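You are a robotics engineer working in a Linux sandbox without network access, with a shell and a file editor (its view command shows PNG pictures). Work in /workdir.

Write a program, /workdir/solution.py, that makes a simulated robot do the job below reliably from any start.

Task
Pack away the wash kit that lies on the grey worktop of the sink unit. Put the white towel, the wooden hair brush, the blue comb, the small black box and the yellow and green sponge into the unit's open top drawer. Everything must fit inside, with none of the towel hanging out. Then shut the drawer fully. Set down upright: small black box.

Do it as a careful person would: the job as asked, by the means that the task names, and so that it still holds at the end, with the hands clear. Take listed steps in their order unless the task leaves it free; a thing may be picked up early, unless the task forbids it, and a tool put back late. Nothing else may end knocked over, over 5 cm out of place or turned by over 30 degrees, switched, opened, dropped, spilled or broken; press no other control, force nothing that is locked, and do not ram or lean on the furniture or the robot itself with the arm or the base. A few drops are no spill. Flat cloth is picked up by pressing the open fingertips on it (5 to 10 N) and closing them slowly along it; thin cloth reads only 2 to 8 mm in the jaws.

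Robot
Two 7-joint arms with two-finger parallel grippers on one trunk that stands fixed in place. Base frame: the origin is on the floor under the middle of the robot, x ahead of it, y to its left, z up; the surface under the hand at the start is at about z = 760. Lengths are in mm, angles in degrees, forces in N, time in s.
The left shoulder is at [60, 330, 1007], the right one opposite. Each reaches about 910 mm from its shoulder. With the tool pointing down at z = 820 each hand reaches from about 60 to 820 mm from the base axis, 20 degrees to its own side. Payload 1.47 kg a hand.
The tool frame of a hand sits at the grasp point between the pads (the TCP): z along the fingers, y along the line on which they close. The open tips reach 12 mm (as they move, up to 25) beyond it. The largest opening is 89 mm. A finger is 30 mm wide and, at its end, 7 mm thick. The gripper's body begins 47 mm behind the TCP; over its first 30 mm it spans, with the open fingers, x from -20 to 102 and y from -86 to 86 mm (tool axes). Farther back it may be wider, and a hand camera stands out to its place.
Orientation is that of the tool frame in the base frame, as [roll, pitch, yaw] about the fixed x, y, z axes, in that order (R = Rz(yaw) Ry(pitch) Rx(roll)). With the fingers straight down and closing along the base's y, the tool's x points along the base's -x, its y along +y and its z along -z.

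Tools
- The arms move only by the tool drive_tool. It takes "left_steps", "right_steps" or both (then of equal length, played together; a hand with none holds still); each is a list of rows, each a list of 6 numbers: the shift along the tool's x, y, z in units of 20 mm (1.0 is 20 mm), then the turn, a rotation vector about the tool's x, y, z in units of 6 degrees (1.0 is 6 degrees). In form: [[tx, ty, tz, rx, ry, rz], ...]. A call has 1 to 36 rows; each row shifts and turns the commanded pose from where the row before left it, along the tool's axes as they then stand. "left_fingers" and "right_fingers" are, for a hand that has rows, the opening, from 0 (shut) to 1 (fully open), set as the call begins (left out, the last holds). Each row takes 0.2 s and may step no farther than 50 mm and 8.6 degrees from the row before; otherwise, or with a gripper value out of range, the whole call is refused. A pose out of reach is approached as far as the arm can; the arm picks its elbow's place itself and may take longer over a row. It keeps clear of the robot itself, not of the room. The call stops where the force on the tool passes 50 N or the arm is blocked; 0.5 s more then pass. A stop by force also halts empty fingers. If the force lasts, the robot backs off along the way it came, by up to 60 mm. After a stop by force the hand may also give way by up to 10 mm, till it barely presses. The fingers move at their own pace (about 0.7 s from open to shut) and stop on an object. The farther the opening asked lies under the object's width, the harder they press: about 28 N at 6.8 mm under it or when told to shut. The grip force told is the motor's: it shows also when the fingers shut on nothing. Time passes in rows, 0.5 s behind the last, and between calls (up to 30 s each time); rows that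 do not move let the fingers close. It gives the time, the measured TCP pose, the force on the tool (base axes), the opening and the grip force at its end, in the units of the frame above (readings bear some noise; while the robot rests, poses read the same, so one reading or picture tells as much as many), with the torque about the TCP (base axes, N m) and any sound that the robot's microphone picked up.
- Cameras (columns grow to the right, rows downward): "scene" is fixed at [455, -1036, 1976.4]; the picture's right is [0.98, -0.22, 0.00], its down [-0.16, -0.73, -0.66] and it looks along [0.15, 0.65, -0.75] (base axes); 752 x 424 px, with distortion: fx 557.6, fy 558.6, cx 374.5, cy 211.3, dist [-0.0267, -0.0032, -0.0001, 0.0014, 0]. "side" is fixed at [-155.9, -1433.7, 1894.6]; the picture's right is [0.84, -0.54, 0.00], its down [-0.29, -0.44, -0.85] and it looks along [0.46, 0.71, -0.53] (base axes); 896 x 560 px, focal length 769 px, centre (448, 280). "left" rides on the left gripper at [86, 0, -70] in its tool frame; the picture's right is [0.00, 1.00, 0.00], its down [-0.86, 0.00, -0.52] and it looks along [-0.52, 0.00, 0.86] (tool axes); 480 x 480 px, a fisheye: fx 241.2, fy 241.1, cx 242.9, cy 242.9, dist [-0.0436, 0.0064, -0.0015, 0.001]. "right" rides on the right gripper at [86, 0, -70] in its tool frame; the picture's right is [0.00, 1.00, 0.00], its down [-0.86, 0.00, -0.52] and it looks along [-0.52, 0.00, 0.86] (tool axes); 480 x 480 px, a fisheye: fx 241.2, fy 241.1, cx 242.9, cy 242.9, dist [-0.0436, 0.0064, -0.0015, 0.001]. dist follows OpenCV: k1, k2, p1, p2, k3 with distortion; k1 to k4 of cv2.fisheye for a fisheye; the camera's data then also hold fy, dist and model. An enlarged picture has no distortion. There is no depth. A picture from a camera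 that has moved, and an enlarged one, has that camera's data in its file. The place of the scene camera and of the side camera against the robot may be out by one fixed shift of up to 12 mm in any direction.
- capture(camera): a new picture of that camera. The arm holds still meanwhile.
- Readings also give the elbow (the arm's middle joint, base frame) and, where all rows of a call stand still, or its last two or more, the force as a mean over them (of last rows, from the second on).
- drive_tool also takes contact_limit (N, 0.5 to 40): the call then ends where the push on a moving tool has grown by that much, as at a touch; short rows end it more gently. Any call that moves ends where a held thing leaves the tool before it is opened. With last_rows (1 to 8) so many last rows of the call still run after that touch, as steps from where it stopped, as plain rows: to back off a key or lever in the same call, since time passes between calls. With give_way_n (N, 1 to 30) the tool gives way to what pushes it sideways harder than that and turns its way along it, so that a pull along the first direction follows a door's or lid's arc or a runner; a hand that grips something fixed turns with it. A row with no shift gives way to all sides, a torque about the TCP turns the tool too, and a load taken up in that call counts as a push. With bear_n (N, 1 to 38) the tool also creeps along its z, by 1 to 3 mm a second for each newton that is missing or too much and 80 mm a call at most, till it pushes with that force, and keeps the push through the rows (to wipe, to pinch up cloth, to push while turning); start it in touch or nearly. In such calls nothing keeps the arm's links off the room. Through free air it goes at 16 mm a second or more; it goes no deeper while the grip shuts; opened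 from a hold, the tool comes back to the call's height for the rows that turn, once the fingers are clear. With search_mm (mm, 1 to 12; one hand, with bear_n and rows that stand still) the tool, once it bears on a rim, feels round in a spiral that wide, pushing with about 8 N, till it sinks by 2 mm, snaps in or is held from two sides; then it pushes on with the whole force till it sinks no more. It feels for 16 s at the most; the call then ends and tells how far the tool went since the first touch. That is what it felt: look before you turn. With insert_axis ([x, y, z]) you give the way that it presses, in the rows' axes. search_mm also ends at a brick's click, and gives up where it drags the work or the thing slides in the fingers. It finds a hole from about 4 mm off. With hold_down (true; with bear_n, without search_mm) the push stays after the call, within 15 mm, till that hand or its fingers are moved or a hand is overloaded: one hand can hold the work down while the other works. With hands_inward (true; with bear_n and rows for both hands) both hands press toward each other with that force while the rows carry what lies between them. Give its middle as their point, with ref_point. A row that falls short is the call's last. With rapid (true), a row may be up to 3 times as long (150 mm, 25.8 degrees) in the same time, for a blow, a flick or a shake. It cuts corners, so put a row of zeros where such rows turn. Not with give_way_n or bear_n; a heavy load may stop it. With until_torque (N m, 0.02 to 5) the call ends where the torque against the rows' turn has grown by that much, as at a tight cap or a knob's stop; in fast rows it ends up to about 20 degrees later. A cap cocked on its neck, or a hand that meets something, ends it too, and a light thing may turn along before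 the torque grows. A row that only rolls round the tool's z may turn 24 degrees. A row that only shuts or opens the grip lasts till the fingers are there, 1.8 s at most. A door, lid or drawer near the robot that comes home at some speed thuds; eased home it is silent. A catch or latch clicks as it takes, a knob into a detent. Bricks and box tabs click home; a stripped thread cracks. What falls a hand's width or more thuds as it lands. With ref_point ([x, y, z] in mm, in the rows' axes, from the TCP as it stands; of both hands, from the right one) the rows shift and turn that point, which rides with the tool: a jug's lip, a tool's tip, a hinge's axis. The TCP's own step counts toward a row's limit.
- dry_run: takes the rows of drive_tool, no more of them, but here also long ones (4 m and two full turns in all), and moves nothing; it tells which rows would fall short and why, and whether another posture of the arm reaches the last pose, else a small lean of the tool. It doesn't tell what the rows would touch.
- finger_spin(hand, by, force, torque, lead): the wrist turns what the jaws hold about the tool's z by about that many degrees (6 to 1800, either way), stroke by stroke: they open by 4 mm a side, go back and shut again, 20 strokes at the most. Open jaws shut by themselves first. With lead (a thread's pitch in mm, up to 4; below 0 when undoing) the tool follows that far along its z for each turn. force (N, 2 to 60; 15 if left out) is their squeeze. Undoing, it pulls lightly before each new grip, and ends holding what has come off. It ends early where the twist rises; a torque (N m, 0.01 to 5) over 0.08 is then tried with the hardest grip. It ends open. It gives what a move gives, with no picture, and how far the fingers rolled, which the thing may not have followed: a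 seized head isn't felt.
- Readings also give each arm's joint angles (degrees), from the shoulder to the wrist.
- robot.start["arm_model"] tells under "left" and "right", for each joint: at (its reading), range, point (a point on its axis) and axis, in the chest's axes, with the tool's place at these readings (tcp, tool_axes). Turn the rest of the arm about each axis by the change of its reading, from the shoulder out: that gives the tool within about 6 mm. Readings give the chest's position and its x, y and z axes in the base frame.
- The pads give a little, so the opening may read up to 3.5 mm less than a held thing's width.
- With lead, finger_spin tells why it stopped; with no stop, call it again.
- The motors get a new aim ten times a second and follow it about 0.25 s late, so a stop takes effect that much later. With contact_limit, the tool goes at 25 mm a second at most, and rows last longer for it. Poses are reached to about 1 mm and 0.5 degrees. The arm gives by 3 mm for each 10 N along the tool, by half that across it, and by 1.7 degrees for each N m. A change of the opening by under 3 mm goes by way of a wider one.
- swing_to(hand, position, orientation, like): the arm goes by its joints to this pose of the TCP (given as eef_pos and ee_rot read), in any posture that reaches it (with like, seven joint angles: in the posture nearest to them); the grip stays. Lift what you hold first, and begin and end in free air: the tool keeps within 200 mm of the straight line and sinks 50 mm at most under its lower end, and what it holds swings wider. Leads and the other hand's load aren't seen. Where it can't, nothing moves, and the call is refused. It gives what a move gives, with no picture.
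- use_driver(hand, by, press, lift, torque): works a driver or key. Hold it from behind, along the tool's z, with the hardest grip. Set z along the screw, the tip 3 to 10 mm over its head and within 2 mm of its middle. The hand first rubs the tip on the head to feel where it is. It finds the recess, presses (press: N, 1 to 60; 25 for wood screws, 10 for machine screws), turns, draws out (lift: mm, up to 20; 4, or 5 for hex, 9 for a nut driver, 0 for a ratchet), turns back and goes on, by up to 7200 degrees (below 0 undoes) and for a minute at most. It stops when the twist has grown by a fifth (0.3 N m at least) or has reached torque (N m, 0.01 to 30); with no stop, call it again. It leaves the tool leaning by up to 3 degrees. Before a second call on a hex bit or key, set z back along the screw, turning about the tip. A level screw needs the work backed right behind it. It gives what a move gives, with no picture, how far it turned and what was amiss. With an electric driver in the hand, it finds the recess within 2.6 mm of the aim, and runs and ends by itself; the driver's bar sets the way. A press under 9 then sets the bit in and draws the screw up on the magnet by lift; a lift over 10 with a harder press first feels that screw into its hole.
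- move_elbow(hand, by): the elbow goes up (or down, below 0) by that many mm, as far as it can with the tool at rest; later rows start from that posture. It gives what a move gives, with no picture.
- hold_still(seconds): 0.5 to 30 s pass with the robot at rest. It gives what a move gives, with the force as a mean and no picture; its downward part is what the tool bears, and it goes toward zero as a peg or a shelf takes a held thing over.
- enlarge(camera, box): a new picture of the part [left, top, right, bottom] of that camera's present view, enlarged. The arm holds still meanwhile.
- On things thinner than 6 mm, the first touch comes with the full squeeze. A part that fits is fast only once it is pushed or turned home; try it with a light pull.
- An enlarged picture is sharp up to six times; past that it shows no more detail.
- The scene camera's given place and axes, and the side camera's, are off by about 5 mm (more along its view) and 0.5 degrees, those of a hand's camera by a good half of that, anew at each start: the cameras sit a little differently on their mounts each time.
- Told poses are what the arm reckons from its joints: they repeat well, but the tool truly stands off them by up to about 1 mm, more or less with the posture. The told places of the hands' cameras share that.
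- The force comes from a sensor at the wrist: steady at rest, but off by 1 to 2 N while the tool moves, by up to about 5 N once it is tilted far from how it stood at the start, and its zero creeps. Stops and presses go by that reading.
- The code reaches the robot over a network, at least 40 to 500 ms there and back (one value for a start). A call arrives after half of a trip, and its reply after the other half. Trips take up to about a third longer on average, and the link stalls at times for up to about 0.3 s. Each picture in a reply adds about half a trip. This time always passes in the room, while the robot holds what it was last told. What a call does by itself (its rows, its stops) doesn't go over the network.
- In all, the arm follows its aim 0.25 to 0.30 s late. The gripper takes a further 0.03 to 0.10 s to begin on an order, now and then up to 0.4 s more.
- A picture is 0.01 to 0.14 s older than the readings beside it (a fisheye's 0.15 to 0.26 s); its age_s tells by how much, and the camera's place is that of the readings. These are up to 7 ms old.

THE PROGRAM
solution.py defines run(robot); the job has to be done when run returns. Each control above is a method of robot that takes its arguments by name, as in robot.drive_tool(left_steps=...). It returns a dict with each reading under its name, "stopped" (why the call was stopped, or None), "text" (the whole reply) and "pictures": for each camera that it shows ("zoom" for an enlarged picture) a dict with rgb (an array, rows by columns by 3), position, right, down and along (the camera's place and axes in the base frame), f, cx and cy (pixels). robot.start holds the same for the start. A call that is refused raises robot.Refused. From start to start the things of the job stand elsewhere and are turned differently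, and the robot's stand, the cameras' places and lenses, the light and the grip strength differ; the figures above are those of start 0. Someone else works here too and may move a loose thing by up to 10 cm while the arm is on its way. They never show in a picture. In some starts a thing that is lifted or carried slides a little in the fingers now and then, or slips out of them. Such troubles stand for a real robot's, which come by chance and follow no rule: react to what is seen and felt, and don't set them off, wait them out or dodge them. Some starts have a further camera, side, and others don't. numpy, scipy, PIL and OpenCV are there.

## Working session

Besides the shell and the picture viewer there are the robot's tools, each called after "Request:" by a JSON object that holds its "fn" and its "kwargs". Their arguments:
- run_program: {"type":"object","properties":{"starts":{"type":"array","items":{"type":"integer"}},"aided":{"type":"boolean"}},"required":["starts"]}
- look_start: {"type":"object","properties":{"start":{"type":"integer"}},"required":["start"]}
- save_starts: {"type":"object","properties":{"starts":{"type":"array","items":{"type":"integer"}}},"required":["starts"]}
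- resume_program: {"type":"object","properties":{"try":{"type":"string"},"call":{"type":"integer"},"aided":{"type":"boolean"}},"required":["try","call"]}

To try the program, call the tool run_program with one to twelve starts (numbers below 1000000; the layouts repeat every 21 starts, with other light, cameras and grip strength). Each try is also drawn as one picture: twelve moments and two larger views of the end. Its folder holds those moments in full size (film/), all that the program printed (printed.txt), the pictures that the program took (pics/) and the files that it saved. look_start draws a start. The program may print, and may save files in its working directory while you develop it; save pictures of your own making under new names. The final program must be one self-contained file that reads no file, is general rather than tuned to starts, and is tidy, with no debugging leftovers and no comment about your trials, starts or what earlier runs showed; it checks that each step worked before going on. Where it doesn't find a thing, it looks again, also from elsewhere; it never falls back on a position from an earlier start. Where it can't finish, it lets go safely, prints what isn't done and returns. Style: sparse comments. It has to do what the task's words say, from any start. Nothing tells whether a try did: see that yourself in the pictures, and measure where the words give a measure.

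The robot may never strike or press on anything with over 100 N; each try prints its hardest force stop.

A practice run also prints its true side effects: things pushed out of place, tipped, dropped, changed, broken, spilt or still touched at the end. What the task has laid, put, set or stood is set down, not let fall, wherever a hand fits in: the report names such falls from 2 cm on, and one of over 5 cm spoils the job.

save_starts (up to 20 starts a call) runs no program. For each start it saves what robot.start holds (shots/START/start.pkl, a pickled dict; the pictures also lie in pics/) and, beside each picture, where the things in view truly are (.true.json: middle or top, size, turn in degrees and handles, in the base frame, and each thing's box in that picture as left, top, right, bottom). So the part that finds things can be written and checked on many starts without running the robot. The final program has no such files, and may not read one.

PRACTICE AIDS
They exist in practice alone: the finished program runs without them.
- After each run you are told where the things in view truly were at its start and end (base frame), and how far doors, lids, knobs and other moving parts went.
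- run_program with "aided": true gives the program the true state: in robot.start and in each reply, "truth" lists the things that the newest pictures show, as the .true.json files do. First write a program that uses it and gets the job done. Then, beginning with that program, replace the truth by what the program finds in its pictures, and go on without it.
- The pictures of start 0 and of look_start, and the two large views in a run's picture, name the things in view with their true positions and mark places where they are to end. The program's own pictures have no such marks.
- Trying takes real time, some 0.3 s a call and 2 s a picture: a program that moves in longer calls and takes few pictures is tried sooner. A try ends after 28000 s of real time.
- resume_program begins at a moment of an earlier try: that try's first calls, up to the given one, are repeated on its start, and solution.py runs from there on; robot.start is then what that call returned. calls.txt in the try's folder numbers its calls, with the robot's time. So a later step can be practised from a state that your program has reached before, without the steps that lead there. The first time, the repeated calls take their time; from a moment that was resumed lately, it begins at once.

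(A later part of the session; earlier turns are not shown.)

```bash
cd /workdir && cat src/60_plan.py src/50_arms.py
```

```text
CAMERA_PLACE, CAMERA_LEAN = np.array([86.0, 0.0, -70.0]), 31.0
SLOTS = {"brush": (-200, -50), "box": (-200, 100), "comb": (-112, -52), "sponge": (-112, 94)}
TOWEL, PINCH_OPENING, RELEASE = (332.0, 175.0), 62.0, 13.0


def tip_drop(width, tilt):
    """How far the fingertips' lowest corner lies under the TCP."""
    return tip_reach(width) * np.cos(np.radians(tilt)) + 15 * np.abs(np.sin(np.radians(tilt)))


def column(place, radius, low, high):
    return (*place[:2], (low + high) / 2, radius, radius, (high - low) / 2, 0, radius)


def holds(thing):
    """Ways to take a thing: turn of the hand, offset along the thing, width in the jaws, tips' height, cost."""
    length, width, _ = thing.size
    if thing.name == "box":
        shifts = (0,) if thing.upright else (-4, 4)
        return ([(turn, shift, width, 6 if thing.upright else 3, 0) for turn in (0, 180) for shift in shifts]
                + [(turn, 0, length, 6, 0) for turn in (90, 270)])
    options = {"brush": [(-10, width, 8, 0), (12, width, 8, 10), (-72, HANDLE_WIDTH, 8, 14), (-100, HANDLE_WIDTH, 8, 40)],
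               "comb": [(shift, width, 0, abs(shift) ** 2 / 90) for shift in (0, -25, 25, -50, 50)],
               "sponge": [(shift, width, 5, abs(shift) / 2) for shift in (0, -20, 20)]}[thing.name]
    return [(turn, *option) for turn in (0, 180) for option in options]


@dataclass
class Move:
    """How a hand comes from `hover` to `grasp`, and carries what it has taken along `path`."""
    hand: str
    hover: np.ndarray
    grasp: np.ndarray
    opening: float
    width: float
    path: list = None
    goal: Thing = None


class Planner:
    """What is known of the room, and moves that keep clear of it."""

    def __init__(self, arms):
        self.arms, self.things = arms, {}
        self.jug, self.heap = None, np.zeros((0, 2))

    @property
    def hands(self):
        return sorted(SHOULDER, key=lambda hand: np.linalg.norm(self.arms.shoulder(hand)[:2] - (100, 50)))

    def surfaces(self, pull=None):
        unit = self.arms.unit
        out = unit.pull if pull is None else pull
        return [block(*unit.worktop()[0]), block((PANEL_IN - out, -WALL_OUT, 730), (INNER_BACK - out, WALL_OUT, FLOOR))]

    def jug_blocks(self):
        if self.jug is None:
            return []
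        u, v = self.jug
        return [column(self.jug, JUG_RIM + 12, TOP, TOP + JUG_HEIGHT + 12),
                block((u - JUG_RIM - JUG_HANDLE - 5, v - 28, TOP), (u, v + 28, TOP + JUG_HEIGHT))]

    def obstacles(self, skip=None, pull=None):
        unit = self.arms.unit
        blocks = [block(*part) for part in unit.drawer(pull)]
        blocks += [block((TOP_BACK, -900, 0), (900, TOP_LEFT, 2500)), block((0, PANEL_HALF + 40, 0), (TOP_BACK, TOP_LEFT, TOP_UNDER)),
                   block((300, 500, TOP), (TOP_BACK, 780, 1300)), column(unit.point((0, 0, 0)), 45, 0, 2000)]
        blocks += [column(self.arms.shoulder(hand), 75, 0, 1070) for hand in SHOULDER]
        return blocks + self.jug_blocks() + [part for thing in self.things.values() if thing.name != skip for part in thing.blocks()]

    def finger_gap(self, poses, width, blocks):
        fingers = hand_spheres(round(width))[0]
        return (gaps(in_space(poses, fingers), blocks) - fingers[:, 3]).min(1)

    def body_gap(self, hand, poses, width, blocks):
        rest = hand_spheres(round(width))[1]
        forearm, radius = self.arms.forearm(hand, poses)
        points = np.concatenate([in_space(poses, rest), forearm], 1)
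        return (gaps(points, blocks) - np.r_[rest[:, 3], [radius] * forearm.shape[1]]).min(1)

    def gap(self, hand, poses, width, blocks):
        return np.minimum(self.finger_gap(poses, width, blocks), self.body_gap(hand, poses, width, blocks))

    def free(self, hand, waypoints, width, margin=14.0):
        """Whether the empty hand can follow the waypoints; it may keep the nearness that their ends have."""
        poses = np.vstack([waypoints[0], along(waypoints)])
        if not self.arms.reaches(hand, poses[1:], 4).all():
            return False
        gap = self.gap(hand, poses, width, self.obstacles() + self.surfaces())
        return gap.min() > min(margin, gap[0] - 1, gap[-1] - 1)

    def route(self, hand, goal, width):
        """Waypoints for the empty hand to the goal, or None."""
        start, shoulder = self.arms.aim[hand], self.arms.shoulder(hand)

        def level(pose, z):
            return raised(pose, max(z - pose[2], 0))

        def drawn_in(pose):
            way = pose[:2] - shoulder[:2]
            place = shoulder[:2] + way * np.clip(np.linalg.norm(way), 400, 540) / np.linalg.norm(way)
            return np.r_[place, np.clip(pose[2], 1090, 1200), pose[3], np.clip(pose[4], 0, 20), 0]

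        options = [[]]
        for z in (max(start[2], goal[2]), 1010, 1090):
            options += [[level(start, z)], [level(goal, z)], [level(start, z), level(goal, z)]]
        middle = drawn_in((start + goal) / 2)
        for via in ([drawn_in(start)], [drawn_in(goal)], [drawn_in(start), drawn_in(goal)], [drawn_in(start), middle, drawn_in(goal)]):
            options += [via, [level(start, 990), *via], [*via, level(goal, 990)], [level(start, 990), *via, level(goal, 990)]]
        for via in options:
            if self.free(hand, [start, *via, goal], width) and self.arms.feasible(hand, [*via, goal]):
                return [*via, goal]
        return None

    def park(self, hand):
        place = self.arms.unit.point(np.add(SHOULDER[hand], (250, np.sign(SHOULDER[hand][1]) * 230, 170)))
        return np.r_[place, self.arms.azimuth(hand, place), 0, 0]

    def viewpoints(self, hand, target, distance, turn=0.0):
        """Poses from which the hand's camera looks at the target, the best first."""
        blocks = self.obstacles() + self.surfaces()
        for lean, off in itertools.product((0, 10, -10, 20, -20, 30, 40), (turn, turn / 2, 0)):
            yaw = self.arms.azimuth(hand, target) + off
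            pose = np.r_[target, yaw, CAMERA_LEAN + lean, 0]
            pose[:3] -= distance * np.r_[np.sin(np.radians(lean)) * heading(yaw), -np.cos(np.radians(lean))]
            pose[:3] -= tool_axes(pose) @ CAMERA_PLACE
            if self.arms.reaches(hand, pose, -5)[0] and self.gap(hand, pose, OPEN, blocks)[0] > 25:
                yield pose

    @staticmethod
    def hovers(poses, back=55.0, up=45.0):
        hovers = np.array(poses, float)
        hovers[..., :3] += [0, 0, up] - back * tool_axes(poses)[..., 2]
        return hovers

    def lifted(self, hand, pose, by):
        """The pose raised, and drawn toward the shoulder as far as the arm's reach asks."""
        inward = -heading(self.arms.azimuth(hand, pose))
        options = raised(pose, by) + np.outer([0, 10, 20, 35], np.r_[inward, 0, 0, 0, 0])
        return options[np.argmax(self.arms.reaches(hand, options))]

    def withdrawn(self, hand, pose, width):
        """Where the open hand goes after letting go: up if it can, else back from the worktop's edge."""
        by, blocks = 100 if pose[2] < TOP + 60 else 30, self.surfaces()[:1]
        options = [self.lifted(hand, pose - [back, 0, 0, 0, 0, 0], by * share) for share in (1, 0.5) for back in (0, 40, 80)]
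        return max(options, key=lambda end: min(self.gap(hand, np.linspace(pose, end, 6)[1:], width, blocks).min(), 5))

    def grasps(self, hand, thing, skews, tilts):
        """Grasps that are in reach and clear of the rest, the best first."""
        rows = np.array([(*hold, skew, tilt) for hold in holds(thing) for skew in skews for tilt in tilts])
        turn, shift, width, height, cost, skew, tilt = rows.T
        poses = np.c_[thing.world(np.outer(shift, [1, 0, 0])), thing.yaw + turn + skew, tilt, 0 * tilt]
        pad = [(-np.clip(t, -12, 12), 0, tip_reach(w)) if thing.name == "comb" else (0, 0, tip_reach(w) - 12)
               for t, w in zip(tilt, width)]
        poses[:, :2] -= np.einsum("nij,nj->ni", tool_axes(poses), pad)[:, :2]
        poses[:, 2] += height + [tip_drop(w, t) for w, t in zip(width, tilt)]
        poses = self.arms.unwound(hand, poses)
        hovers = self.hovers(poses)
        cost = cost + np.abs(tilt) + 2 * np.abs(skew) + np.abs(poses[:, 3] - self.arms.azimuth(hand, poses)) / 12
        cost += np.maximum(self.arms.stretch(hand, hovers) - REACH_MAX + 15, 0) / 2
        usable = np.flatnonzero(self.arms.reaches(hand, poses) & self.arms.reaches(hand, hovers))
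        others, queue = self.obstacles(thing.name), [(cost[k], k, None) for k in usable]
        heapq.heapify(queue)
        while queue:
            price, k, move = heapq.heappop(queue)
            if move:
                yield move
                continue
            way = np.linspace(poses[k], hovers[k], 6)
            for spare in (26, 15):
                opening = min(width[k] + spare + abs(skew[k]) * 0.6, OPEN)
                gap = min(self.finger_gap(way, opening, others).min() + 2, self.finger_gap(way, opening, thing.blocks()).min() + 4,
                          *[self.body_gap(hand, way, w, others + self.surfaces()).min() for w in (opening, width[k])],
                          self.body_gap(hand, way, width[k], thing.blocks()).min() + 3)
                if gap > 6:
                    price += max(14 - gap, 0) + (26 - spare) / 2 + max(35 - self.gap(hand, way, opening, self.jug_blocks()).min(), 0)
                    heapq.heappush(queue, (price, k, Move(hand, hovers[k], poses[k], opening, width[k])))
                    break

    def spots(self, thing, in_drawer):
        """Free places for the thing, as rows of u, v, yaw and cost, the best first."""
        unit = self.arms.unit
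        if in_drawer:
            home = np.add(SLOTS[thing.name], (350 - unit.pull, 0))
            us, vs = home[0] + np.arange(-120, 121, 10), home[1] + np.arange(-240, 241, 10)
            us, vs = us[(us > INNER_FRONT - unit.pull) & (us < -40)], vs[np.abs(vs) < WALL_IN]
        else:
            home, us, vs = np.array([75, 20]), np.arange(75, 300, 25), np.arange(-130, 300, 25)
        spots = np.array(list(itertools.product(us, vs, range(0, 360, 30), [0])), float)
        spots[:, 3] = np.linalg.norm(spots[:, :2] - home, axis=1)
        footprint = thing.footprint()
        middle = (footprint.min(0) + footprint.max(0)) / 2
        poses = np.c_[spots[:, :2], np.full(len(spots), (FLOOR if in_drawer else TOP) + 2), spots[:, 2], 0 * spots[:, :2]]
        points = in_space(poses, footprint - middle)
        spots[:, :2] = in_space(poses, -middle[None])[:, 0, :2]
        margin = gaps(points, self.obstacles(thing.name)).min(1)
        if in_drawer:
            good = (margin > 9) & (points[..., 0].max(1) < -15)
            if len(self.heap):
                covered = (cKDTree(self.heap).query(points[..., :2], distance_upper_bound=8)[0] < 8).mean(1)
                spots[:, 3] += covered * (2000 if thing.name == "box" else 150)
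        else:
            good = (margin > 35) & (points[..., 0].min(1) > 25) & (points[..., 1].min(1) > TOP_RIGHT + 25)
            good &= points[..., 1].max(1) < SINK_RIM[1] - 15
        spots = spots[good]
        return spots[np.argsort(spots[:, 3])]

    def carry(self, move, thing, spots, base, limit, flip):
        """Fill in the way from the grasp to the best spot that costs less than the limit; `flip` stands the thing on its end."""
        hand, arms, size = move.hand, self.arms, SIZES[thing.name] if flip else thing.size
        axes = tool_axes(move.grasp)
        centre = (thing.world(np.array([0, 0, thing.size[2] / 2])) - move.grasp[:3]) @ axes
        outline = np.vstack([thing.footprint() + [0, 0, z] for z in (0, thing.size[2])])
        load = (thing.world(outline) - move.grasp[:3]) @ axes
        poses = np.tile(move.grasp, (len(spots), 1))
        poses[:, 3] += spots[:, 2] - thing.yaw
        poses[:, 4] += flip
        poses[:, :3] = np.c_[spots[:, :2], np.full(len(spots), base + size[2] / 2)] - tool_axes(poses) @ centre
        poses = arms.unwound(hand, poses)
        twist = np.abs(poses[:, 3] - arms.azimuth(hand, poses))
        cost = spots[:, 3] + (np.abs(wrap(poses[:, 3] - 90, 180)) if base == FLOOR else twist)
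        usable = (cost < limit) & arms.reaches(hand, poses) & arms.reaches(hand, raised(poses, TOP + 40 - base))
        cost += (np.abs(poses[:, 3] - move.grasp[3]) + twist) / 12
        if base == TOP:
            usable &= arms.reaches(hand, poses * [1, 1, 1, 1, 0.1, 0] + [0, 0, 100, 0, 0, 0])
        others, surfaces, opening = self.obstacles(thing.name), self.surfaces(), min(move.width + RELEASE, OPEN)
        tries = 0
        for k in sorted(np.flatnonzero(usable), key=lambda k: cost[k])[:150]:
            way = np.linspace(poses[k], raised(poses[k], TOP + 40 - base), 7)
            if (self.finger_gap(way[:3], opening, others).min() < 5 or self.finger_gap(way[0], move.width, surfaces)[0] < -0.5
                    or self.body_gap(hand, way, opening, others + surfaces).min() < 7):
                continue
            for path in self.carry_paths(move, thing, poses[k], base, flip):
                steps = np.vstack([path[0], along(path[:-1])])
                if (arms.reaches(hand, steps, 3).all() and gaps(in_space(steps, load), others + surfaces).min() > 8
                        and self.gap(hand, steps, move.width, others + surfaces).min() > 5):
                    move.path, move.goal = path, Thing(thing.name, spots[k, :2], spots[k, 2], base, size)
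                    return True
            tries += 1
            if tries > 3:
                break
        return False

    def carry_paths(self, move, thing, goal, base, flip):
        """Ways from the grasp to the goal: low ones first, and into or out of the drawer only over the worktop's front edge."""
        heights = [FLOOR + 52] * (thing.in_drawer and base == FLOOR) + [TOP + 30] * (not flip) + [TOP + 65]
        for height, back, share in itertools.product(heights, (0, 50, 100) if thing.in_drawer else (0,), (0.5, 1, 0)):
            clear = raised(move.grasp, FLOOR + 52 - thing.base)
            path = [clear, clear - [back, 0, 0, 0, 0, 0]] if thing.in_drawer else []
            start = self.lifted(move.hand, move.grasp - [back, 0, 0, 0, 0, 0], height - thing.base)
            end = raised(goal, height - base)
            via = start + share * (end - start)
            via[:3] = (start[:3] + end[:3]) / 2
            if (base == FLOOR) != thing.in_drawer:
                outer = start if base == FLOOR else end
                via[:2] = min(outer[0], 70), np.clip(outer[1], -90, 90)
            over = [raised(goal, PANEL_TOP + 12 - FLOOR)] if base == FLOOR and height > TOP else []
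            path += [start, via, end, *over, goal]
            yield [pose for pose, last in zip(path, [move.grasp] + path) if np.abs(pose - last).max() > 1]

    def move_for(self, thing, fetch_first):
        """A move into the drawer, or to a handier place on the worktop, or None."""
        spots = {base: self.spots(thing, base == FLOOR) for base in (FLOOR, TOP)}
        leaning = range(-35, 61, 5)
< truncated lines 267-271 >
...-10, 21, 5), 35, 0), (FLOOR, (0,), leaning, np.inf, 0)]
            stages.insert(1 if fetch_first else 2, fetch)
        for hand, (base, skews, tilts, limit, flip) in itertools.product(self.hands, stages):
            for move in itertools.islice(self.grasps(hand, thing, skews, tilts), 10):
                if flip and abs(wrap(move.grasp[3] - thing.yaw, 180)) > 45:
                    continue
                if len(spots[base]) and self.carry(move, thing, spots[base], base, limit, flip):
                    return move
        return None

    def pinches(self, hand, points, base):
        """Pinches of the towel that covers these points, each with its way to the drawer, the best first."""
        arms, tree = self.arms, cKDTree(points)
        rim = cv2.convexHull(np.float32(points))[:, 0]
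        places = points[np.unique(np.round(points / 12), axis=0, return_index=True)[1]]
        hang = np.linalg.norm(places[:, None] - rim, axis=2).max(1)
        if len(places) * 12 ** 2 < 0.85 * np.prod(TOWEL):
            hang = np.minimum(hang + np.hypot(*TOWEL) / 2, TOWEL[0])
        k, off, tilt = np.array(list(itertools.product(range(len(places)), (0, -25, 25, -90, 90), range(0, 31, 5)))).T
        poses = np.c_[places[k], base + 4 + tip_drop(PINCH_OPENING, tilt), arms.azimuth(hand, places[k]) + off, tilt, 0 * tilt]
        poses[:, :2] -= (tool_axes(poses) @ [-8, 0, tip_reach(PINCH_OPENING)])[:, :2]
        pads = plane_grid([-24, 0, 22], np.array([-1, 0, 1]) * (PINCH_OPENING / 2 + 16), tip_reach(PINCH_OPENING)).reshape(-1, 3)
        outside = (tree.query(in_space(poses, pads)[..., :2], distance_upper_bound=4)[0] > 4).sum(1)
        hovers = self.hovers(poses)
        cost = hang[k] + 5 * tilt + np.abs(off) / 3 + 80 * outside + np.maximum(arms.stretch(hand, hovers) - REACH_MAX + 15, 0)
        usable = np.flatnonzero(arms.reaches(hand, poses) & arms.reaches(hand, hovers) & (outside < 5))
        others = self.obstacles()
        for i in sorted(usable, key=lambda i: cost[i])[:400]:
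            way = np.linspace(poses[i], hovers[i], 5)
            if min(self.gap(hand, way, width, others).min() for width in (PINCH_OPENING, 5)) > 8:
                path = self.towel_path(hand, poses[i], hang[k[i]])
                if path:
                    yield Move(hand, hovers[i], poses[i], PINCH_OPENING, 5.0, path)

    def towel_path(self, hand, pinch, hang):
        """Up until the towel hangs free, over the drawer, and down into its rear."""
        arms, blocks = self.arms, self.obstacles() + self.surfaces()
        height, front = TOP + hang + 55, INNER_FRONT - arms.unit.pull
        inward = -heading(arms.azimuth(hand, pinch))
        tops = [np.r_[pinch[:2] + shift * inward, height, pinch[3], tilt, 0]
                for shift in (0, 30, 60, 100) for tilt in np.arange(pinch[4], 61, 5)]
        for top in [top for top in tops if arms.reaches(hand, top, -4)[0]][:2]:
            for yaw, tilt in itertools.product((0, -20, 20), (30, 20, 10)):
                yaw = arms.unwound(hand, [0, 0, 0, yaw, 0, 0])[3]
                low = np.array([front * 0.42, 0, FLOOR + 150, yaw, tilt, 0])
                end = np.array([front * 0.25, 0, FLOOR + 52, yaw, 35, 0])
                path = [self.lifted(hand, pinch, 50), top, raised(low, height - low[2]), low, end]
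                poses = along(path)
                if arms.reaches(hand, poses, 2).all() and self.gap(hand, poses, 44, blocks).min() > 7:
                    return path
        return None

    def tuck(self, hand, place, opening):
        """A stroke of the fingertips just over the drawer's floor, from `place` to the worktop's edge."""
        blocks = self.obstacles()
        for inward, yaw, (depth, lean), tilt in itertools.product((0, 15, 30, 50), (0, -20, 20), ((-8, 50), (-45, 35)), (25, 10, 0)):
            v, yaw = place[1] - np.sign(place[1]) * inward, self.arms.unwound(hand, [0, 0, 0, yaw, 0, 0])[3]
            way = np.linspace([place[0], v, 0, yaw, tilt, 0], [depth, v, 0, yaw, lean, 0], 7)
            way[:, :2] -= (tool_axes(way) @ [15, 0, tip_reach(opening)])[:, :2]
            way[:, 2] = FLOOR + 3 + tip_drop(opening, way[:, 4])
            above, back = raised(way[0], 150), raised(way[-1] - [70, 0, 0, 0, 15, 0], 60)
            poses = along([above, *way, back])
            if self.arms.reaches(hand, poses).all() and self.gap(hand, poses, opening, blocks + self.surfaces()[:1]).min() > 6:
                return above, way, back
        return None

    def pushes(self, hand):
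        """Poses with the shut fingertips on the drawer's front, and how far each can push it, the best first."""
        arms, pull = self.arms, self.arms.unit.pull
        rows = np.array(list(itertools.product((0,), (-165, -140, 0, 140, 165), (790, 825, 858), range(0, 360, 30),
                                               range(0, 76, 15), range(-75, 76, 15))), float)
        ahead = tool_axes(rows)[..., 2]
        rows = rows[(ahead[:, 0] > 0.4) & (ahead[:, 2] < -0.2) & ((rows[:, 1] != 0) | (rows[:, 2] > 830))]
        fingers = hand_spheres(0)[0]
        rows[:, 0] = PANEL_OUT - pull - (in_space(rows, fingers)[..., 0] + fingers[:, 3]).max(1)
        rows = arms.unwound(hand, rows)
        strokes = np.linspace(-30, pull + 8, 12)
        reach = np.array([arms.reaches(hand, rows + [stroke, 0, 0, 0, 0, 0], -4) for stroke in strokes]).cumprod(0).sum(0)
        twist = np.abs(rows[:, 3] - arms.azimuth(hand, rows + [pull / 2, 0, 0, 0, 0, 0]))
        cost = twist / 3 + rows[:, 4] / 2 + np.abs(rows[:, 5]) + np.abs(rows[:, 1]) / 20
        drawer, fixed = self.obstacles()[:5], self.obstacles()[5:] + self.surfaces()[:1]
        found = []
        for k in sorted(np.flatnonzero(reach > 6), key=lambda k: cost[k]):
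            if self.body_gap(hand, rows[k], 0, drawer)[0] > 10 and self.finger_gap(rows[k], 0, drawer[1:])[0] > 8:
                way = rows[k] + np.outer(strokes[:reach[k]], [1, 0, 0, 0, 0, 0])
                count = np.cumprod(self.gap(hand, way, 0, fixed) > np.interp(strokes[:reach[k]], [pull - 60, pull + 8], [30, 2])).sum()
                if count == len(strokes) or count > 6 and pull > 200:
                    found.append((cost[k] - 6 * count, rows[k], strokes[count - 1]))
        return [(pose, stroke) for _, pose, stroke in sorted(found, key=lambda entry: entry[0])]


@functools.cache
def hand_spheres(width):
    """The gripper as spheres (x, y, z, radius) in tool axes: the fingers, and all the rest."""
    tip, half = tip_reach(width), width / 2
    knuckle = np.array([np.interp(width, [0, 30, 58, OPEN], values) for values in ([45, 60, 70, 79], [-42, -46, -54, -68])])
    fingers, rest = [], []
    for side in (-1, 1):
        fingers += [(x, side * (half + 3.5), tip - d, 3.5) for x in (-12.5, 0, 12.5) for d in (3.5, 12, 21, 30, 39)]
        fingers += [(0, side * (half + 6), tip - d, 7.5) for d in (14, 22, 30)]
        joint = np.array([half + 7, tip - 45])
        for y, z in [*np.linspace(joint, knuckle, 4), *np.linspace(knuckle, (48, -88), 3)[1:]]:
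            rest.append((0, side * y, z, 10))
        rest += [(side * 7, y, -58, 11) for y in (-40, 40)]
        for z, depth in ((-57, 15), (-75, 17), (-95, 20), (-118, 23), (-142, 26)):
            rest += [(side * depth, y, z, 11) for y in (-41, -20, 0, 20, 41)]
    rest += [(0, y, z, 25) for y in (-27, 27) for z in (-85, -110, -135)]
    rest += [(-47, y, z, 10) for y in (-9, 9) for z in (-90, -101, -112)]
    rest += [(93, 0, -82, 19), (70, 0, -101, 8), (52, 0, -113, 8)]
    rest += [(0, 0, z, 42) for z in (-165, -200, -235, -265)] + [(0, 0, -165, 57)]
    return np.array(fingers), np.array(rest)


def block(low, high):
    return (*np.add(low, high) / 2, *np.subtract(high, low) / 2, 0, 0)


def gaps(points, blocks):
    """Distance, up to 100, from each point to the nearest block (centre, half size, yaw, rounding of its upright edges)."""
    nearest = np.full(points.shape[:-1], 100.0)
    low, high = points.reshape(-1, 3).min(0) - 100, points.reshape(-1, 3).max(0) + 100
    for u, v, z, a, b, c, yaw, radius in blocks:
        extent = np.array([a, b, c] if yaw == 0 else [a + b, a + b, c])
        if np.any([u, v, z] + extent < low) or np.any([u, v, z] - extent > high):
            continue
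        local = np.abs((points - [u, v, z]) @ turn_z(yaw)) - [a - radius, b - radius, c]
        x, y, up = np.moveaxis(local, -1, 0)
        flat = np.hypot(np.maximum(x, 0), np.maximum(y, 0)) + np.minimum(np.maximum(x, y), 0) - radius
        nearest = np.minimum(nearest, np.hypot(np.maximum(flat, 0), np.maximum(up, 0)) + np.minimum(np.maximum(flat, up), 0))
    return nearest


def in_space(poses, points):
    poses = np.atleast_2d(poses)
    return poses[:, None, :3] + np.einsum("nij,kj->nki", tool_axes(poses), points[:, :3])


def between(start, end, step, turn):
    """Evenly spaced poses after `start`, up to `end`."""
    change = np.subtract(end, start)
    count = int(max(np.linalg.norm(change[:3]) / step, np.linalg.norm(change[3:]) / turn)) + 1
    return start + np.outer(np.arange(1, count + 1) / count, change)


def along(waypoints, step=18.0, turn=8.0):
    return np.vstack([between(a, b, step, turn) for a, b in zip(waypoints, waypoints[1:])])


def rows_for(poses):
    axes = tool_axes(poses)
    shifts = np.einsum("nji,nj->ni", axes[:-1], np.diff(poses[:, :3], axis=0))
    turns = Rotation.from_matrix(np.swapaxes(axes[:-1], 1, 2) @ axes[1:]).as_rotvec(degrees=True)
    return np.c_[shifts / 20, turns / 6].tolist()


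class Arms:
    """The robot's arms and hand cameras, addressed in the unit's frame."""

    def __init__(self, robot):
        self.robot, self.reading = robot, robot.start
        self.unit, self.aim = None, {}

    def set_unit(self, unit):
        self.unit = unit
        self.aim = {hand: self.measured(hand) for hand in SHOULDER}

    def shoulder(self, hand):
        return self.unit.point(SHOULDER[hand])

    def azimuth(self, hand, place):
        return wrap(bearing(np.asarray(place)[..., :2] - self.shoulder(hand)[:2]) + self.unit.yaw) - self.unit.yaw

    def unwound(self, hand, poses):
        """The same poses with the yaw that twists the wrist least."""
        poses = np.array(poses, float)
        azimuth = self.azimuth(hand, poses)
        poses[..., 3] = azimuth + wrap(poses[..., 3] - azimuth)
        return poses

    def measured(self, hand):
        roll, pitch, yaw = self.reading[hand + "_ee_rot"]
        place = self.unit.point(self.reading[hand + "_eef_pos"])
        twist = self.reading[hand + "_joint angles"][6] * (1 if hand == "left" else -1)
        near = self.azimuth(hand, place) + twist
        return np.r_[place, near + wrap(yaw - self.unit.yaw - near), -pitch, wrap(roll - 180)]

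    def width(self, hand):
        return self.reading[hand + "_gripper_width"]

    def force(self, hand):
        return np.array(self.reading[hand + "_contact_force"]) @ turn_z(self.unit.yaw)

    def wrist(self, hand, poses):
        poses = np.atleast_2d(poses)
        down = tool_axes(poses)[..., 2]
        behind = poses[:, :3] - WRIST_BACK * down
        inward = self.shoulder(hand) - behind
        inward -= down * np.sum(inward * down, 1)[:, None]
        inward /= np.linalg.norm(inward, axis=1)[:, None] + 1e-9
        return behind + WRIST_ASIDE * inward, inward, np.cross(inward, down)

    def stretch(self, hand, poses):
        return np.linalg.norm(self.wrist(hand, poses)[0] - self.shoulder(hand), axis=1)

    def reaches(self, hand, poses, slack=0.0):
        poses = np.atleast_2d(poses)
        stretch, twist = self.stretch(hand, poses), np.abs(poses[:, 3] - self.azimuth(hand, poses))
        return (stretch > REACH_MIN - 4 * slack) & (stretch < REACH_MAX + slack) & (twist < 135 + 12 * slack)

    def forearm(self, hand, poses):
        """Spheres round the wrist and the forearm, with the elbow up."""
        wrist, inward, aside = self.wrist(hand, poses)
        back = self.shoulder(hand) - wrist
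        span = np.linalg.norm(back, axis=1)[:, None]
        back /= span
        up = [0, 0, 1] - back * back[:, 2:]
        up /= np.linalg.norm(up, axis=1)[:, None] + 1e-9
        cosine = ((span ** 2 + 351 ** 2 - 298 ** 2) / (2 * span * 351)).clip(0, 1)
        way = back * cosine + 0.7 * up * np.sqrt(1 - cosine ** 2)
        return np.stack([wrist - 38 * inward, wrist + 40 * aside, wrist - 40 * aside]
                        + [wrist + d * way for d in (0, 70, 140, 210, 280)], 1), 50.0

    def drive(self, hand, rows, width=None, **options):
        if width is not None:
            options[hand + "_fingers"] = float(np.clip(width / OPEN, 0, 1))
        self.reading = self.robot.drive_tool(**{hand + "_steps": rows}, **options)
        return self.reading["stopped"]

    def move(self, hand, waypoints, step=42.0, width=None, **options):
        """Go through the waypoints with a short rest at each; gives the reason for a stop, or None."""
        poses = [self.aim[hand]]
        for waypoint in waypoints:
            poses += [*between(poses[-1], waypoint, step, 7.5), np.array(waypoint, float)]
        stopped = None
        for first in range(0, len(poses) - 1, 36):
            stopped = self.drive(hand, rows_for(np.array(poses[first:first + 37])), width, **options)
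            width = None
            if stopped:
                break
        now = self.measured(hand)
        now[3] = poses[-1][3] + wrap(now[3] - poses[-1][3]) if not stopped else now[3]
        arrived = not stopped and np.all(np.abs(now - poses[-1]) < [2.5, 2.5, 2.5, 1.2, 1.2, 1.2])
        self.aim[hand] = poses[-1] if arrived else now
        return stopped

    def go(self, hand, waypoints, **options):
        """A move through free air, which has to arrive."""
        for _ in range(2):
            stopped = self.move(hand, waypoints, **options)
            miss = np.abs(self.aim[hand] - waypoints[-1])
            if stopped or miss.max() > 25:
                raise Trouble(stopped or "the arm fell short")
            if not miss.any():
                return
            waypoints, options = waypoints[-1:], {}

    def fingers(self, hand, width, rows=1, **options):
        stopped = self.drive(hand, [[0.0] * 6] * rows, width, **options)
        if options:
            self.aim[hand] = self.measured(hand)
        return stopped

    def feasible(self, hand, waypoints):
        poses = np.vstack([self.aim[hand], along([self.aim[hand], *waypoints], 400, 30)])
        try:
            return "short" not in self.robot.dry_run(**{hand + "_steps": rows_for(poses)})["text"]
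        except self.robot.Refused:
            return False

    def picture(self, camera, box=None):
        reply = self.robot.capture(camera=camera) if box is None else self.robot.enlarge(camera=camera, box=box)
        self.shot = reply  #dbg
        picture = reply["pictures"][camera if box is None else "zoom"]
        return View(picture, camera, self.width(camera)) if camera in SHOULDER else View(picture)
```

```bash
cd /workdir && cat src/10_models.py src/20_camera.py src/30_unit.py src/45_cloth.py; sed -n 262,276p src/60_plan.py
```

```text
"""Pack the wash kit into the open top drawer of the sink unit and shut the drawer.

Work is done in the unit's frame: the origin lies on the floor under the worktop's front
edge, in line with the drawer's middle; u points into the unit, v to its left, z up.
A pose is (u, v, z, yaw, tilt, roll): the camera side of the hand faces `yaw`, and `tilt`
swings the fingers from straight down toward that side.
"""
import functools
import heapq
import itertools
from dataclasses import dataclass, field

import cv2
import numpy as np
from scipy import fft, ndimage
from scipy.optimize import least_squares, minimize
from scipy.spatial import cKDTree
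from scipy.spatial.transform import Rotation

# The sink unit. Along u, the drawer's parts are given for the shut drawer.
TOP, TOP_UNDER, TOP_RIGHT, TOP_LEFT, TOP_BACK = 910.0, 872.0, -219.0, 1100.0, 635.0
SINK_RIM, SINK_BOWL = (91.0, 363.0), (128.5, 398.0, 497.0, 865.0)
FLOOR, WALL_TOP, WALL_IN, WALL_OUT = 760.0, 835.0, 155.0, 168.0
PANEL_OUT, PANEL_IN, PANEL_TOP, PANEL_HALF = 41.4, 59.5, 866.0, 198.5
INNER_FRONT, INNER_BACK = 72.0, 558.0
BAR_U, BAR_Z, BAR_HALF, BAR_RADIUS = 4.4, 796.0, 98.0, 6.0
JUG_HEIGHT, JUG_FOOT, JUG_RIM, JUG_HANDLE = 145.0, 47.0, 60.0, 53.0

SHOULDER = {"left": (60.0, 330.0, 1007.0), "right": (60.0, -330.0, 1007.0)}
WRIST_BACK, WRIST_ASIDE = 247.0, 76.0
REACH_MIN, REACH_MAX = 215.0, 638.0
OPEN = 88.8


def tip_reach(width):
    """How far the fingertips stand beyond the TCP at this opening."""
    return float(np.interp(width, [0, 14, 27, 40, 53, 71, OPEN], [25.2, 25.5, 25.2, 24.3, 22.5, 18.5, 12.4]))


def wrap(angle, period=360.0):
    return (angle + period / 2) % period - period / 2


def heading(angle):
    return np.array([np.cos(np.radians(angle)), np.sin(np.radians(angle))])


def bearing(vector):
    vector = np.asarray(vector)
    return np.degrees(np.arctan2(vector[..., 1], vector[..., 0]))


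def turn_z(angle):
    c, s = heading(angle)
    return np.array([[c, -s, 0], [s, c, 0], [0, 0, 1.0]])


def corners(low, high):
    return np.array(list(itertools.product(*zip(low, high))), float)


def tool_axes(poses):
    yaw, tilt, roll = np.moveaxis(np.asarray(poses, float)[..., 3:6], -1, 0)
    return Rotation.from_euler("ZYX", np.stack([yaw, -tilt, roll + 180], -1), degrees=True).as_matrix()


def raised(pose, by):
    return np.asarray(pose, float) + [0, 0, by, 0, 0, 0]


class Trouble(Exception):
    """A step did not go as planned."""


class View:
    """A picture with its camera, placed in the base frame or, by `placed`, in the unit's."""

    def __init__(self, picture, hand=None, width=OPEN):
        self.rgb = np.asarray(picture["rgb"])[..., :3].astype(np.float32)
        self.origin = np.array(picture["position"], float)
        self.axes = np.array([picture["right"], picture["down"], picture["along"]], float)
        self.focal = np.array([picture["f"], picture.get("fy", picture["f"])], float)
        self.centre = np.array([picture["cx"], picture["cy"]], float)
        self.model = picture.get("model")
        self.dist = np.array(picture.get("dist", np.zeros(5)), float)
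        self.hand = hand
        self.size = self.rgb.shape[1::-1]
        self.log = np.log(self.rgb.mean(2) + 10)
        self.clear = np.ones(self.log.shape, bool)
        if self.model == "fisheye":
            rows, cols = np.indices(self.log.shape)
            self.clear = np.hypot(cols - self.centre[0], rows - self.centre[1]) < 1.04 * self.focal[0]
        if hand:
            self.clear &= ~self._own_hand(width)

    def _own_hand(self, width):
        tool = np.array([[0, 1, 0], [-0.857, 0, -0.516], [-0.516, 0, 0.857]]).T @ self.axes
        tip, half = tip_reach(width), width / 2
        parts = [corners((-30, -54, -100), (30, 54, -44))]
        for side in (-1, 1):
            parts.append(corners((-17, side * (half - 1), tip - 43), (17, side * (half + 14), tip + 1)))
            parts.append(np.vstack([corners((-16, side * (half - 1), tip - 52), (16, side * (half + 15), tip - 36)),
                                    corners((-16, side * 5, -70), (16, side * (half * 0.8 + 54), -44))]))
        mask = np.zeros(self.log.shape, np.uint8)
        steps = np.linspace(0, 1, 5)[:, None, None, None]
        for part in parts:
            points = (part[:, None] * steps + part[None] * (1 - steps)).reshape(-1, 3)
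            points = self.origin + (points - [86, 0, -70]) @ tool
            points = points[(points - self.origin) @ self.axes[2] > 3]
            cv2.fillConvexPoly(mask, cv2.convexHull(np.int32(self.project(points).clip(-9e3, 9e3))), 1)
        grow = 2 * int(self.focal[0] / 45) + 1
        return cv2.dilate(mask, np.ones((grow, grow), np.uint8)) > 0

    def placed(self, unit):
        view = object.__new__(View)
        view.__dict__.update(self.__dict__)
        origin, axes = self.origin, self.axes
        if self.hand:
            error = unit.mounts[self.hand]
            origin = origin + error[:3] @ axes
            axes = Rotation.from_rotvec(error[3:], degrees=True).as_matrix() @ axes
        view.origin, view.axes = unit.point(origin), axes @ turn_z(unit.yaw)
        return view

    def project(self, points):
        x, y, z = np.moveaxis((np.asarray(points, float) - self.origin) @ self.axes.T, -1, 0)
        k = self.dist
        if self.model == "fisheye":
            r = np.hypot(x, y) + 1e-9
            angle = np.arctan2(r, z)
            t = np.minimum(angle, 1.5) ** 2
            gain = angle * (1 + t * (k[0] + t * (k[1] + t * (k[2] + t * k[3])))) / r
            a, b = x * gain, y * gain
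        else:
            a, b = x / np.maximum(z, 1e-3), y / np.maximum(z, 1e-3)
            t = np.minimum(a * a + b * b, 2.0)
            gain = 1 + t * (k[0] + t * (k[1] + t * k[4]))
            a, b = (a * gain + 2 * k[2] * a * b + k[3] * (t + 2 * np.minimum(a * a, 2)),
                    b * gain + 2 * k[3] * a * b + k[2] * (t + 2 * np.minimum(b * b, 2)))
        return np.stack([a, b], -1) * self.focal + self.centre

    def rays(self, pixels):
        pixels = np.asarray(pixels, float)
        flat = ((pixels - self.centre) / self.focal).reshape(-1, 1, 2)
        if self.model == "fisheye":
            flat = cv2.fisheye.undistortPoints(flat, np.eye(3), self.dist[:4])
        elif self.model:
            flat = cv2.undistortPoints(flat, np.eye(3), self.dist)
        rays = np.c_[flat.reshape(-1, 2), np.ones(len(flat))] @ self.axes
        return (rays / np.linalg.norm(rays, axis=1)[:, None]).reshape(pixels.shape[:-1] + (3,))

    def on_plane(self, rays, z):
        return self.origin + rays * ((z - self.origin[2]) / np.minimum(rays[..., 2:], -1e-3))

    def sample(self, image, pixels):
        at = [pixels[..., 1].clip(-9, 9e3), pixels[..., 0].clip(-9, 9e3)]
        return ndimage.map_coordinates(np.asarray(image, np.float32), at, order=1)

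    def shows(self, pixels):
        return self.sample(self.clear, pixels) > 0.99


def plane_grid(us, vs, z):
    u, v = np.meshgrid(us, vs, indexing="ij")
    return np.stack([u, v, np.full(u.shape, float(z))], -1)


def hidden(origin, points, boxes):
    """Whether any of the boxes (low, high) lies between the origin and each point."""
    way = points - origin
    way = np.where(np.abs(way) < 1e-6, 1e-6, way)
    result = np.zeros(points.shape[:-1], bool)
    for low, high in boxes:
        a, b = (np.add(low, 1) - origin) / way, (np.add(high, -1) - origin) / way
        enter, leave = np.minimum(a, b).max(-1), np.maximum(a, b).min(-1)
        result |= (enter < leave) & (enter < 1) & (leave > 0)
    return result


@dataclass
class Unit:
    """Where the sink unit stands, how far its drawer is out, and the hand cameras' mounting errors."""
    x: float
    y: float
    yaw: float
    pull: float
    mounts: dict = field(default_factory=lambda: {hand: np.zeros(6) for hand in SHOULDER})

    def point(self, base_point):
        return (np.asarray(base_point, float) - [self.x, self.y, 0]) @ turn_z(self.yaw)

    def worktop(self):
        return [((0, TOP_RIGHT, TOP_UNDER), (TOP_BACK, TOP_LEFT, TOP))]

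    def drawer(self, pull=None):
        out = self.pull if pull is None else pull
        front, back = PANEL_IN - out, INNER_BACK - out
        return [((PANEL_OUT - out, -PANEL_HALF, 690), (front, PANEL_HALF, PANEL_TOP)),
                ((front, -WALL_OUT, 730), (INNER_FRONT - out, WALL_OUT, WALL_TOP)),
                ((front, WALL_IN, 730), (back, WALL_OUT, WALL_TOP)),
                ((front, -WALL_OUT, 730), (back, -WALL_IN, WALL_TOP)),
                ((BAR_U - BAR_RADIUS - out, -BAR_HALF, BAR_Z - BAR_RADIUS),
                 (BAR_U + BAR_RADIUS - out, BAR_HALF, BAR_Z + BAR_RADIUS))]

    def support(self, place):
        """The height of the surface under this place, or None over the sink or the room's floor."""
        u, v = place[:2]
        if 0 <= u <= TOP_BACK and TOP_RIGHT <= v <= TOP_LEFT:
            in_bowl = SINK_BOWL[0] < u < SINK_BOWL[2] and SINK_BOWL[1] < v < SINK_BOWL[3]
            return None if in_bowl else TOP
        return FLOOR if INNER_FRONT - self.pull < u < 0 and abs(v) < WALL_IN else None


def unit_edges(pull, spacing, from_front=False):
    """Points on the unit's edges: place, axis across the edge, side that is brighter (0: either), part of the drawer."""
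    reach = max(INNER_FRONT + 25 - pull, -30)
    lines = [((PANEL_OUT - pull, -190), (PANEL_OUT - pull, 190), PANEL_TOP, 1, 1),
             ((PANEL_IN - pull, -190), (PANEL_IN - pull, 190), PANEL_TOP, -1, 1),
             ((INNER_FRONT - pull, -140), (INNER_FRONT - pull, 140), WALL_TOP, -1, 1),
             ((0, TOP_RIGHT + 15), (0, 600), TOP_UNDER if from_front else TOP, 0, 0),
             ((15, TOP_RIGHT), (550, TOP_RIGHT), TOP, 0, 0),
             ((SINK_BOWL[0], 450), (SINK_BOWL[0], 800), TOP, -1, 0),
             ((175, SINK_BOWL[1]), (450, SINK_BOWL[1]), TOP, -1, 0)]
    for v, bright in ((-WALL_OUT, 1), (-WALL_IN, -1), (WALL_IN, 1), (WALL_OUT, -1)):
        lines.append(((min(INNER_FRONT + 15 - pull, reach - 60), v), (reach, v), WALL_TOP, bright, 0))
    rows = []
    for start, end, z, bright, moves in lines:
        count = int(np.hypot(*np.subtract(end, start)) / spacing) + 2
        rows += [(*p, z, int(start[1] == end[1]), bright, moves) for p in np.linspace(start, end, count)]
    rows = np.array(rows)
    return rows[:, :3], rows[:, 3].astype(int), rows[:, 4], rows[:, 5]


def unit_guesses(views, pull=350.0, cell=6.0, count=4):
    """The best matches of the unit's edges to the pictures, over all places in reach and all turns."""
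    half, border = int(1000 / cell), int(1000 / cell)
    axis = np.arange(-half - border, half + border + 1) * cell
    points, across, bright, _ = unit_edges(pull, 30)
    slopes = []
    for view in views:
        smooth, maps = ndimage.gaussian_filter(view.log, 0.6), {}
        for z in set(points[:, 2]):
            pixels = view.project(plane_grid(axis, axis, z))
            shown = ndimage.binary_erosion(view.shows(pixels), iterations=2)
            slope = np.array(np.gradient(ndimage.gaussian_filter(view.sample(smooth, pixels), 0.7))) * shown
            maps[z] = np.float32(slope / (np.hypot(*slope) + 0.03))
        slopes.append(maps)
    best, best_yaw = np.full((2 * half + 1,) * 2, -np.inf), np.zeros((2 * half + 1,) * 2)
    for yaw in np.arange(-180, 180, 2.0):
        turn = np.float32(turn_z(yaw))
        cells = np.round((points @ turn.T)[:, :2] / cell).astype(int) + border
        total = 0
        for view, maps in zip(views, slopes):
            score, cache = np.zeros(best.shape, np.float32), {}
            for (i, j), z, k, sign in zip(cells, points[:, 2], across, bright):
                if (z, k, sign) not in cache:
                    along = maps[z][0] * turn[0, k] + maps[z][1] * turn[1, k]
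                    cache[z, k, sign] = along * np.float32(sign) if sign else np.abs(along) * np.float32(0.6)
                score += cache[z, k, sign][i:i + 2 * half + 1, j:j + 2 * half + 1]
            slack = 3 if view.hand else 7
            total = total + cv2.dilate(score, np.ones((slack, slack), np.uint8))
        best_yaw[total > best] = yaw
        best = np.maximum(best, total)
    guesses = []
    for _ in range(count):
        i, j = np.unravel_index(np.argmax(best), best.shape)
        guesses.append(Unit((i - half) * cell, (j - half) * cell, best_yaw[i, j], pull))
        best[max(i - 4, 0):i + 5, max(j - 4, 0):j + 5] = -np.inf
    return guesses


def match_edges(view, unit, span):
    """Look across each edge of the unit for the sharpest step within `span` mm."""
    points, across, bright, moves = unit_edges(unit.pull, 14, view.origin[0] < 0)
    pixels = view.project(points)
    tangent = view.project(points + np.eye(3)[1 - across]) - pixels
    tangent /= np.linalg.norm(tangent, axis=1)[:, None] + 1e-9
    normal = tangent[:, ::-1] * [1, -1]
    scale = np.sum((view.project(points + np.eye(3)[across]) - pixels) * normal, 1)
    normal *= np.sign(scale)[:, None]
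    offsets = np.linspace(-1, 1, 25) * np.maximum(span * np.abs(scale), 1.5)[:, None]
    line = pixels[:, None] + offsets[..., None] * normal[:, None]
    smooth = ndimage.gaussian_filter(view.log, 0.6)
    step = sum(sign * view.sample(smooth, line + (sign * 0.7 * normal + shift * tangent)[:, None])
               for sign in (-1, 1) for shift in (-2, 0, 2)) / 3
    step = np.where(bright[:, None] == 0, np.abs(step), step * bright[:, None])
    peak = step.argmax(1)
    seen = view.shows(line).all(1) & ~hidden(view.origin, points, unit.worktop() + unit.drawer()[:4])
    seen &= np.abs(scale) > 0.12
    good = seen & (step.max(1) > 0.04) & (peak > 0) & (peak < 24)
    return points[good], moves[good], line[good, peak[good]], normal[good], int(seen.sum())


def fit_unit(views, unit, spans=(14, 8, 5, 4)):
    """Refine the unit on hand camera pictures; also gives the edge points that agree."""
    def unpack(p):
        return Unit(*p[:4], {"left": p[4:10], "right": p[10:16]})

    values = np.r_[unit.x, unit.y, unit.yaw, unit.pull, unit.mounts["left"], unit.mounts["right"]]
    prior = np.r_[values[:4], np.zeros(12)]
    spread = np.r_[100, 100, 20, 60, np.tile([1.5] * 3 + [0.2] * 3, 2)]
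    for span in spans:
        start = unpack(values.copy())
        matches = [match_edges(view.placed(start), start, span) for view in views]

        def misses(p):
            trial = unpack(p)
            return np.concatenate([np.sum((view.placed(trial).project(points - np.outer(moves, [trial.pull - start.pull, 0, 0]))
                                           - found) * normal, 1) for view, (points, moves, found, normal, _) in zip(views, matches)])

        for scale in (span / 4, span / 6, span / 9):
            weights = 1 / np.hypot(1, misses(values) / scale)
            values = least_squares(lambda p: np.r_[misses(p) * weights, (p - prior) / spread], values, x_scale=spread, max_nfev=3).x
    agree = int(np.sum(np.abs(misses(values)) < 0.8))
    return unpack(values.copy()), agree, agree / max(sum(m[4] for m in matches), 1)


def largest_part(mask):
    labels, count = ndimage.label(mask)
    return labels == 1 + np.argmax(np.bincount(labels.ravel())[1:]) if count else mask


def towel_on_worktop(scene, strict=0.72, cell=3.0):
    """Points of the worktop that the towel covers: a patch that is bright once soft shadows and sheen are taken out."""
    view = scene.view
    grid = plane_grid(np.arange(8, TOP_BACK - 25, cell), np.arange(TOP_RIGHT + 5, SINK_RIM[1] - 5, cell), TOP + 3)
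    pixels = view.project(grid)
    shown = view.shows(pixels)
    if shown.mean() < 0.1:
        return np.zeros((0, 2))
    nearest = ndimage.distance_transform_edt(~shown, return_distances=False, return_indices=True)
    light = ndimage.median_filter(view.sample(scene.bright, pixels)[tuple(nearest)], 5)
    slopes = [np.diff(light, axis=k, append=np.take(light, [-1], k)) for k in (0, 1)]
    steep = np.hypot(*[ndimage.gaussian_filter(s, 1.0) for s in slopes])
    sharp = ndimage.binary_dilation(steep > 0.025)
    source = sum(np.diff(s * sharp, axis=k, prepend=0) for k, s in enumerate(slopes))
    waves = [2 * np.cos(np.pi * np.arange(n) / n) - 2 for n in light.shape]
    albedo = fft.idctn(fft.dctn(source) / (waves[0][:, None] + waves[1] - 1e-5))
    albedo -= np.percentile(albedo[shown], 30)
    bright = ndimage.binary_opening(shown & (albedo > 0.15) & (view.sample(scene.tint, pixels) < 0.15), iterations=2)
    if not bright.any():
        return np.zeros((0, 2))
    bright = ndimage.binary_closing(bright & (albedo > strict * np.percentile(albedo[bright], 60)), iterations=2)
    patch = largest_part(ndimage.binary_opening(ndimage.binary_fill_holes(bright), iterations=3))
    border = patch & ndimage.binary_dilation(~patch) & ndimage.binary_erosion(shown, iterations=3)
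    edged = ndimage.binary_dilation(steep > 0.03, iterations=2)
    log("towel patch", patch.sum() * 9 / 1000, border.any() and edged[border].mean() * 100)  #dbg
    real = patch.sum() * cell ** 2 > 2500 and border.any() and edged[border].mean() > 0.62
    return grid[patch & real][:, :2]


def towel_in_drawer(scene, empty, cell=3.0):
    """Points of the drawer's floor that the towel covers, and points of its rim with anything on them.

    The towel is warmer in tint and rougher than the empty drawer was.
    """
    unit = scene.unit
    front = INNER_FRONT - unit.pull
    layers = [(s.view, s.unit.pull, ndimage.gaussian_filter(s.red - s.blue, 2.0), np.log(s.grain(0.7, 1.6, 11) + 0.001),
               ndimage.gaussian_filter(s.bright, 1.5)) for s in (scene, empty)]

    def change(points):
        values, shown = [], True
        for view, pull, *maps in layers:
            pixels = view.project(points + [unit.pull - pull, 0, 0])
            shown = shown & view.shows(pixels) & ~hidden(view.origin, points, unit.worktop() + unit.drawer())
            values.append(np.array([view.sample(layer, pixels) for layer in maps]))
        return *(values[0] - values[1]), shown

    grid = plane_grid(np.arange(front + 4, 60, cell), np.arange(-WALL_IN + 4, WALL_IN - 3, cell), FLOOR + 2)
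    warmer, rougher, _, shown = change(grid)
    if shown.mean() < 0.2:
        raise Trouble("the drawer is hidden")
    cast = np.percentile(warmer[shown], 25)
    patch = ndimage.binary_opening(shown & ((warmer - cast) / 0.03 + rougher.clip(0, 1) / 1.5 > 0.75), iterations=2)
    patch = largest_part(ndimage.binary_fill_holes(patch))
    wall, us, vs = (WALL_IN + WALL_OUT) / 2, np.arange(front, -12, cell), np.arange(-WALL_IN, WALL_IN, cell)
    rims = [plane_grid(us, [side * wall], WALL_TOP + 2) for side in (-1, 1)]
    rims.append(plane_grid([(PANEL_OUT + PANEL_IN) / 2 - unit.pull], vs, PANEL_TOP + 2))
    over = []
    for rim in rims:
        warmer, _, lighter, shown = change(rim.reshape(-1, 3))
        over += list(rim.reshape(-1, 3)[ndimage.binary_opening(shown & ((warmer - cast > 0.02) | (lighter < -0.45)), np.ones(4))])
        log("rim", np.percentile((warmer - cast)[shown], [10, 50, 90, 100]) * 1000 if shown.any() else None, shown.any() and lighter[shown].min() * 100)  #dbg
    return grid[patch][:, :2] if patch.sum() * cell ** 2 > 600 else np.zeros((0, 2)), over

    def move_for(self, thing, fetch_first):
        """A move into the drawer, or to a handier place on the worktop, or None."""
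        spots = {base: self.spots(thing, base == FLOOR) for base in (FLOOR, TOP)}
        leaning = range(-35, 61, 5)
        fetch = (TOP, (0, -10, 10, -20, 20), leaning, np.inf, 0)
        if thing.name == "box" and not thing.upright:
            stages = [(TOP, (0,), (55, 50), np.inf, -90), (TOP, (0,), (-35, -40), np.inf, 90), fetch]
        else:
            stages = [(FLOOR, (0,), range(-10, 21, 5), 35, 0), (FLOOR, (0,), leaning, np.inf, 0)]
            stages.insert(1 if fetch_first else 2, fetch)
        for hand, (base, skews, tilts, limit, flip) in itertools.product(self.hands, stages):
            for move in itertools.islice(self.grasps(hand, thing, skews, tilts), 10):
                if flip and abs(wrap(move.grasp[3] - thing.yaw, 180)) > 45:
                    continue
```

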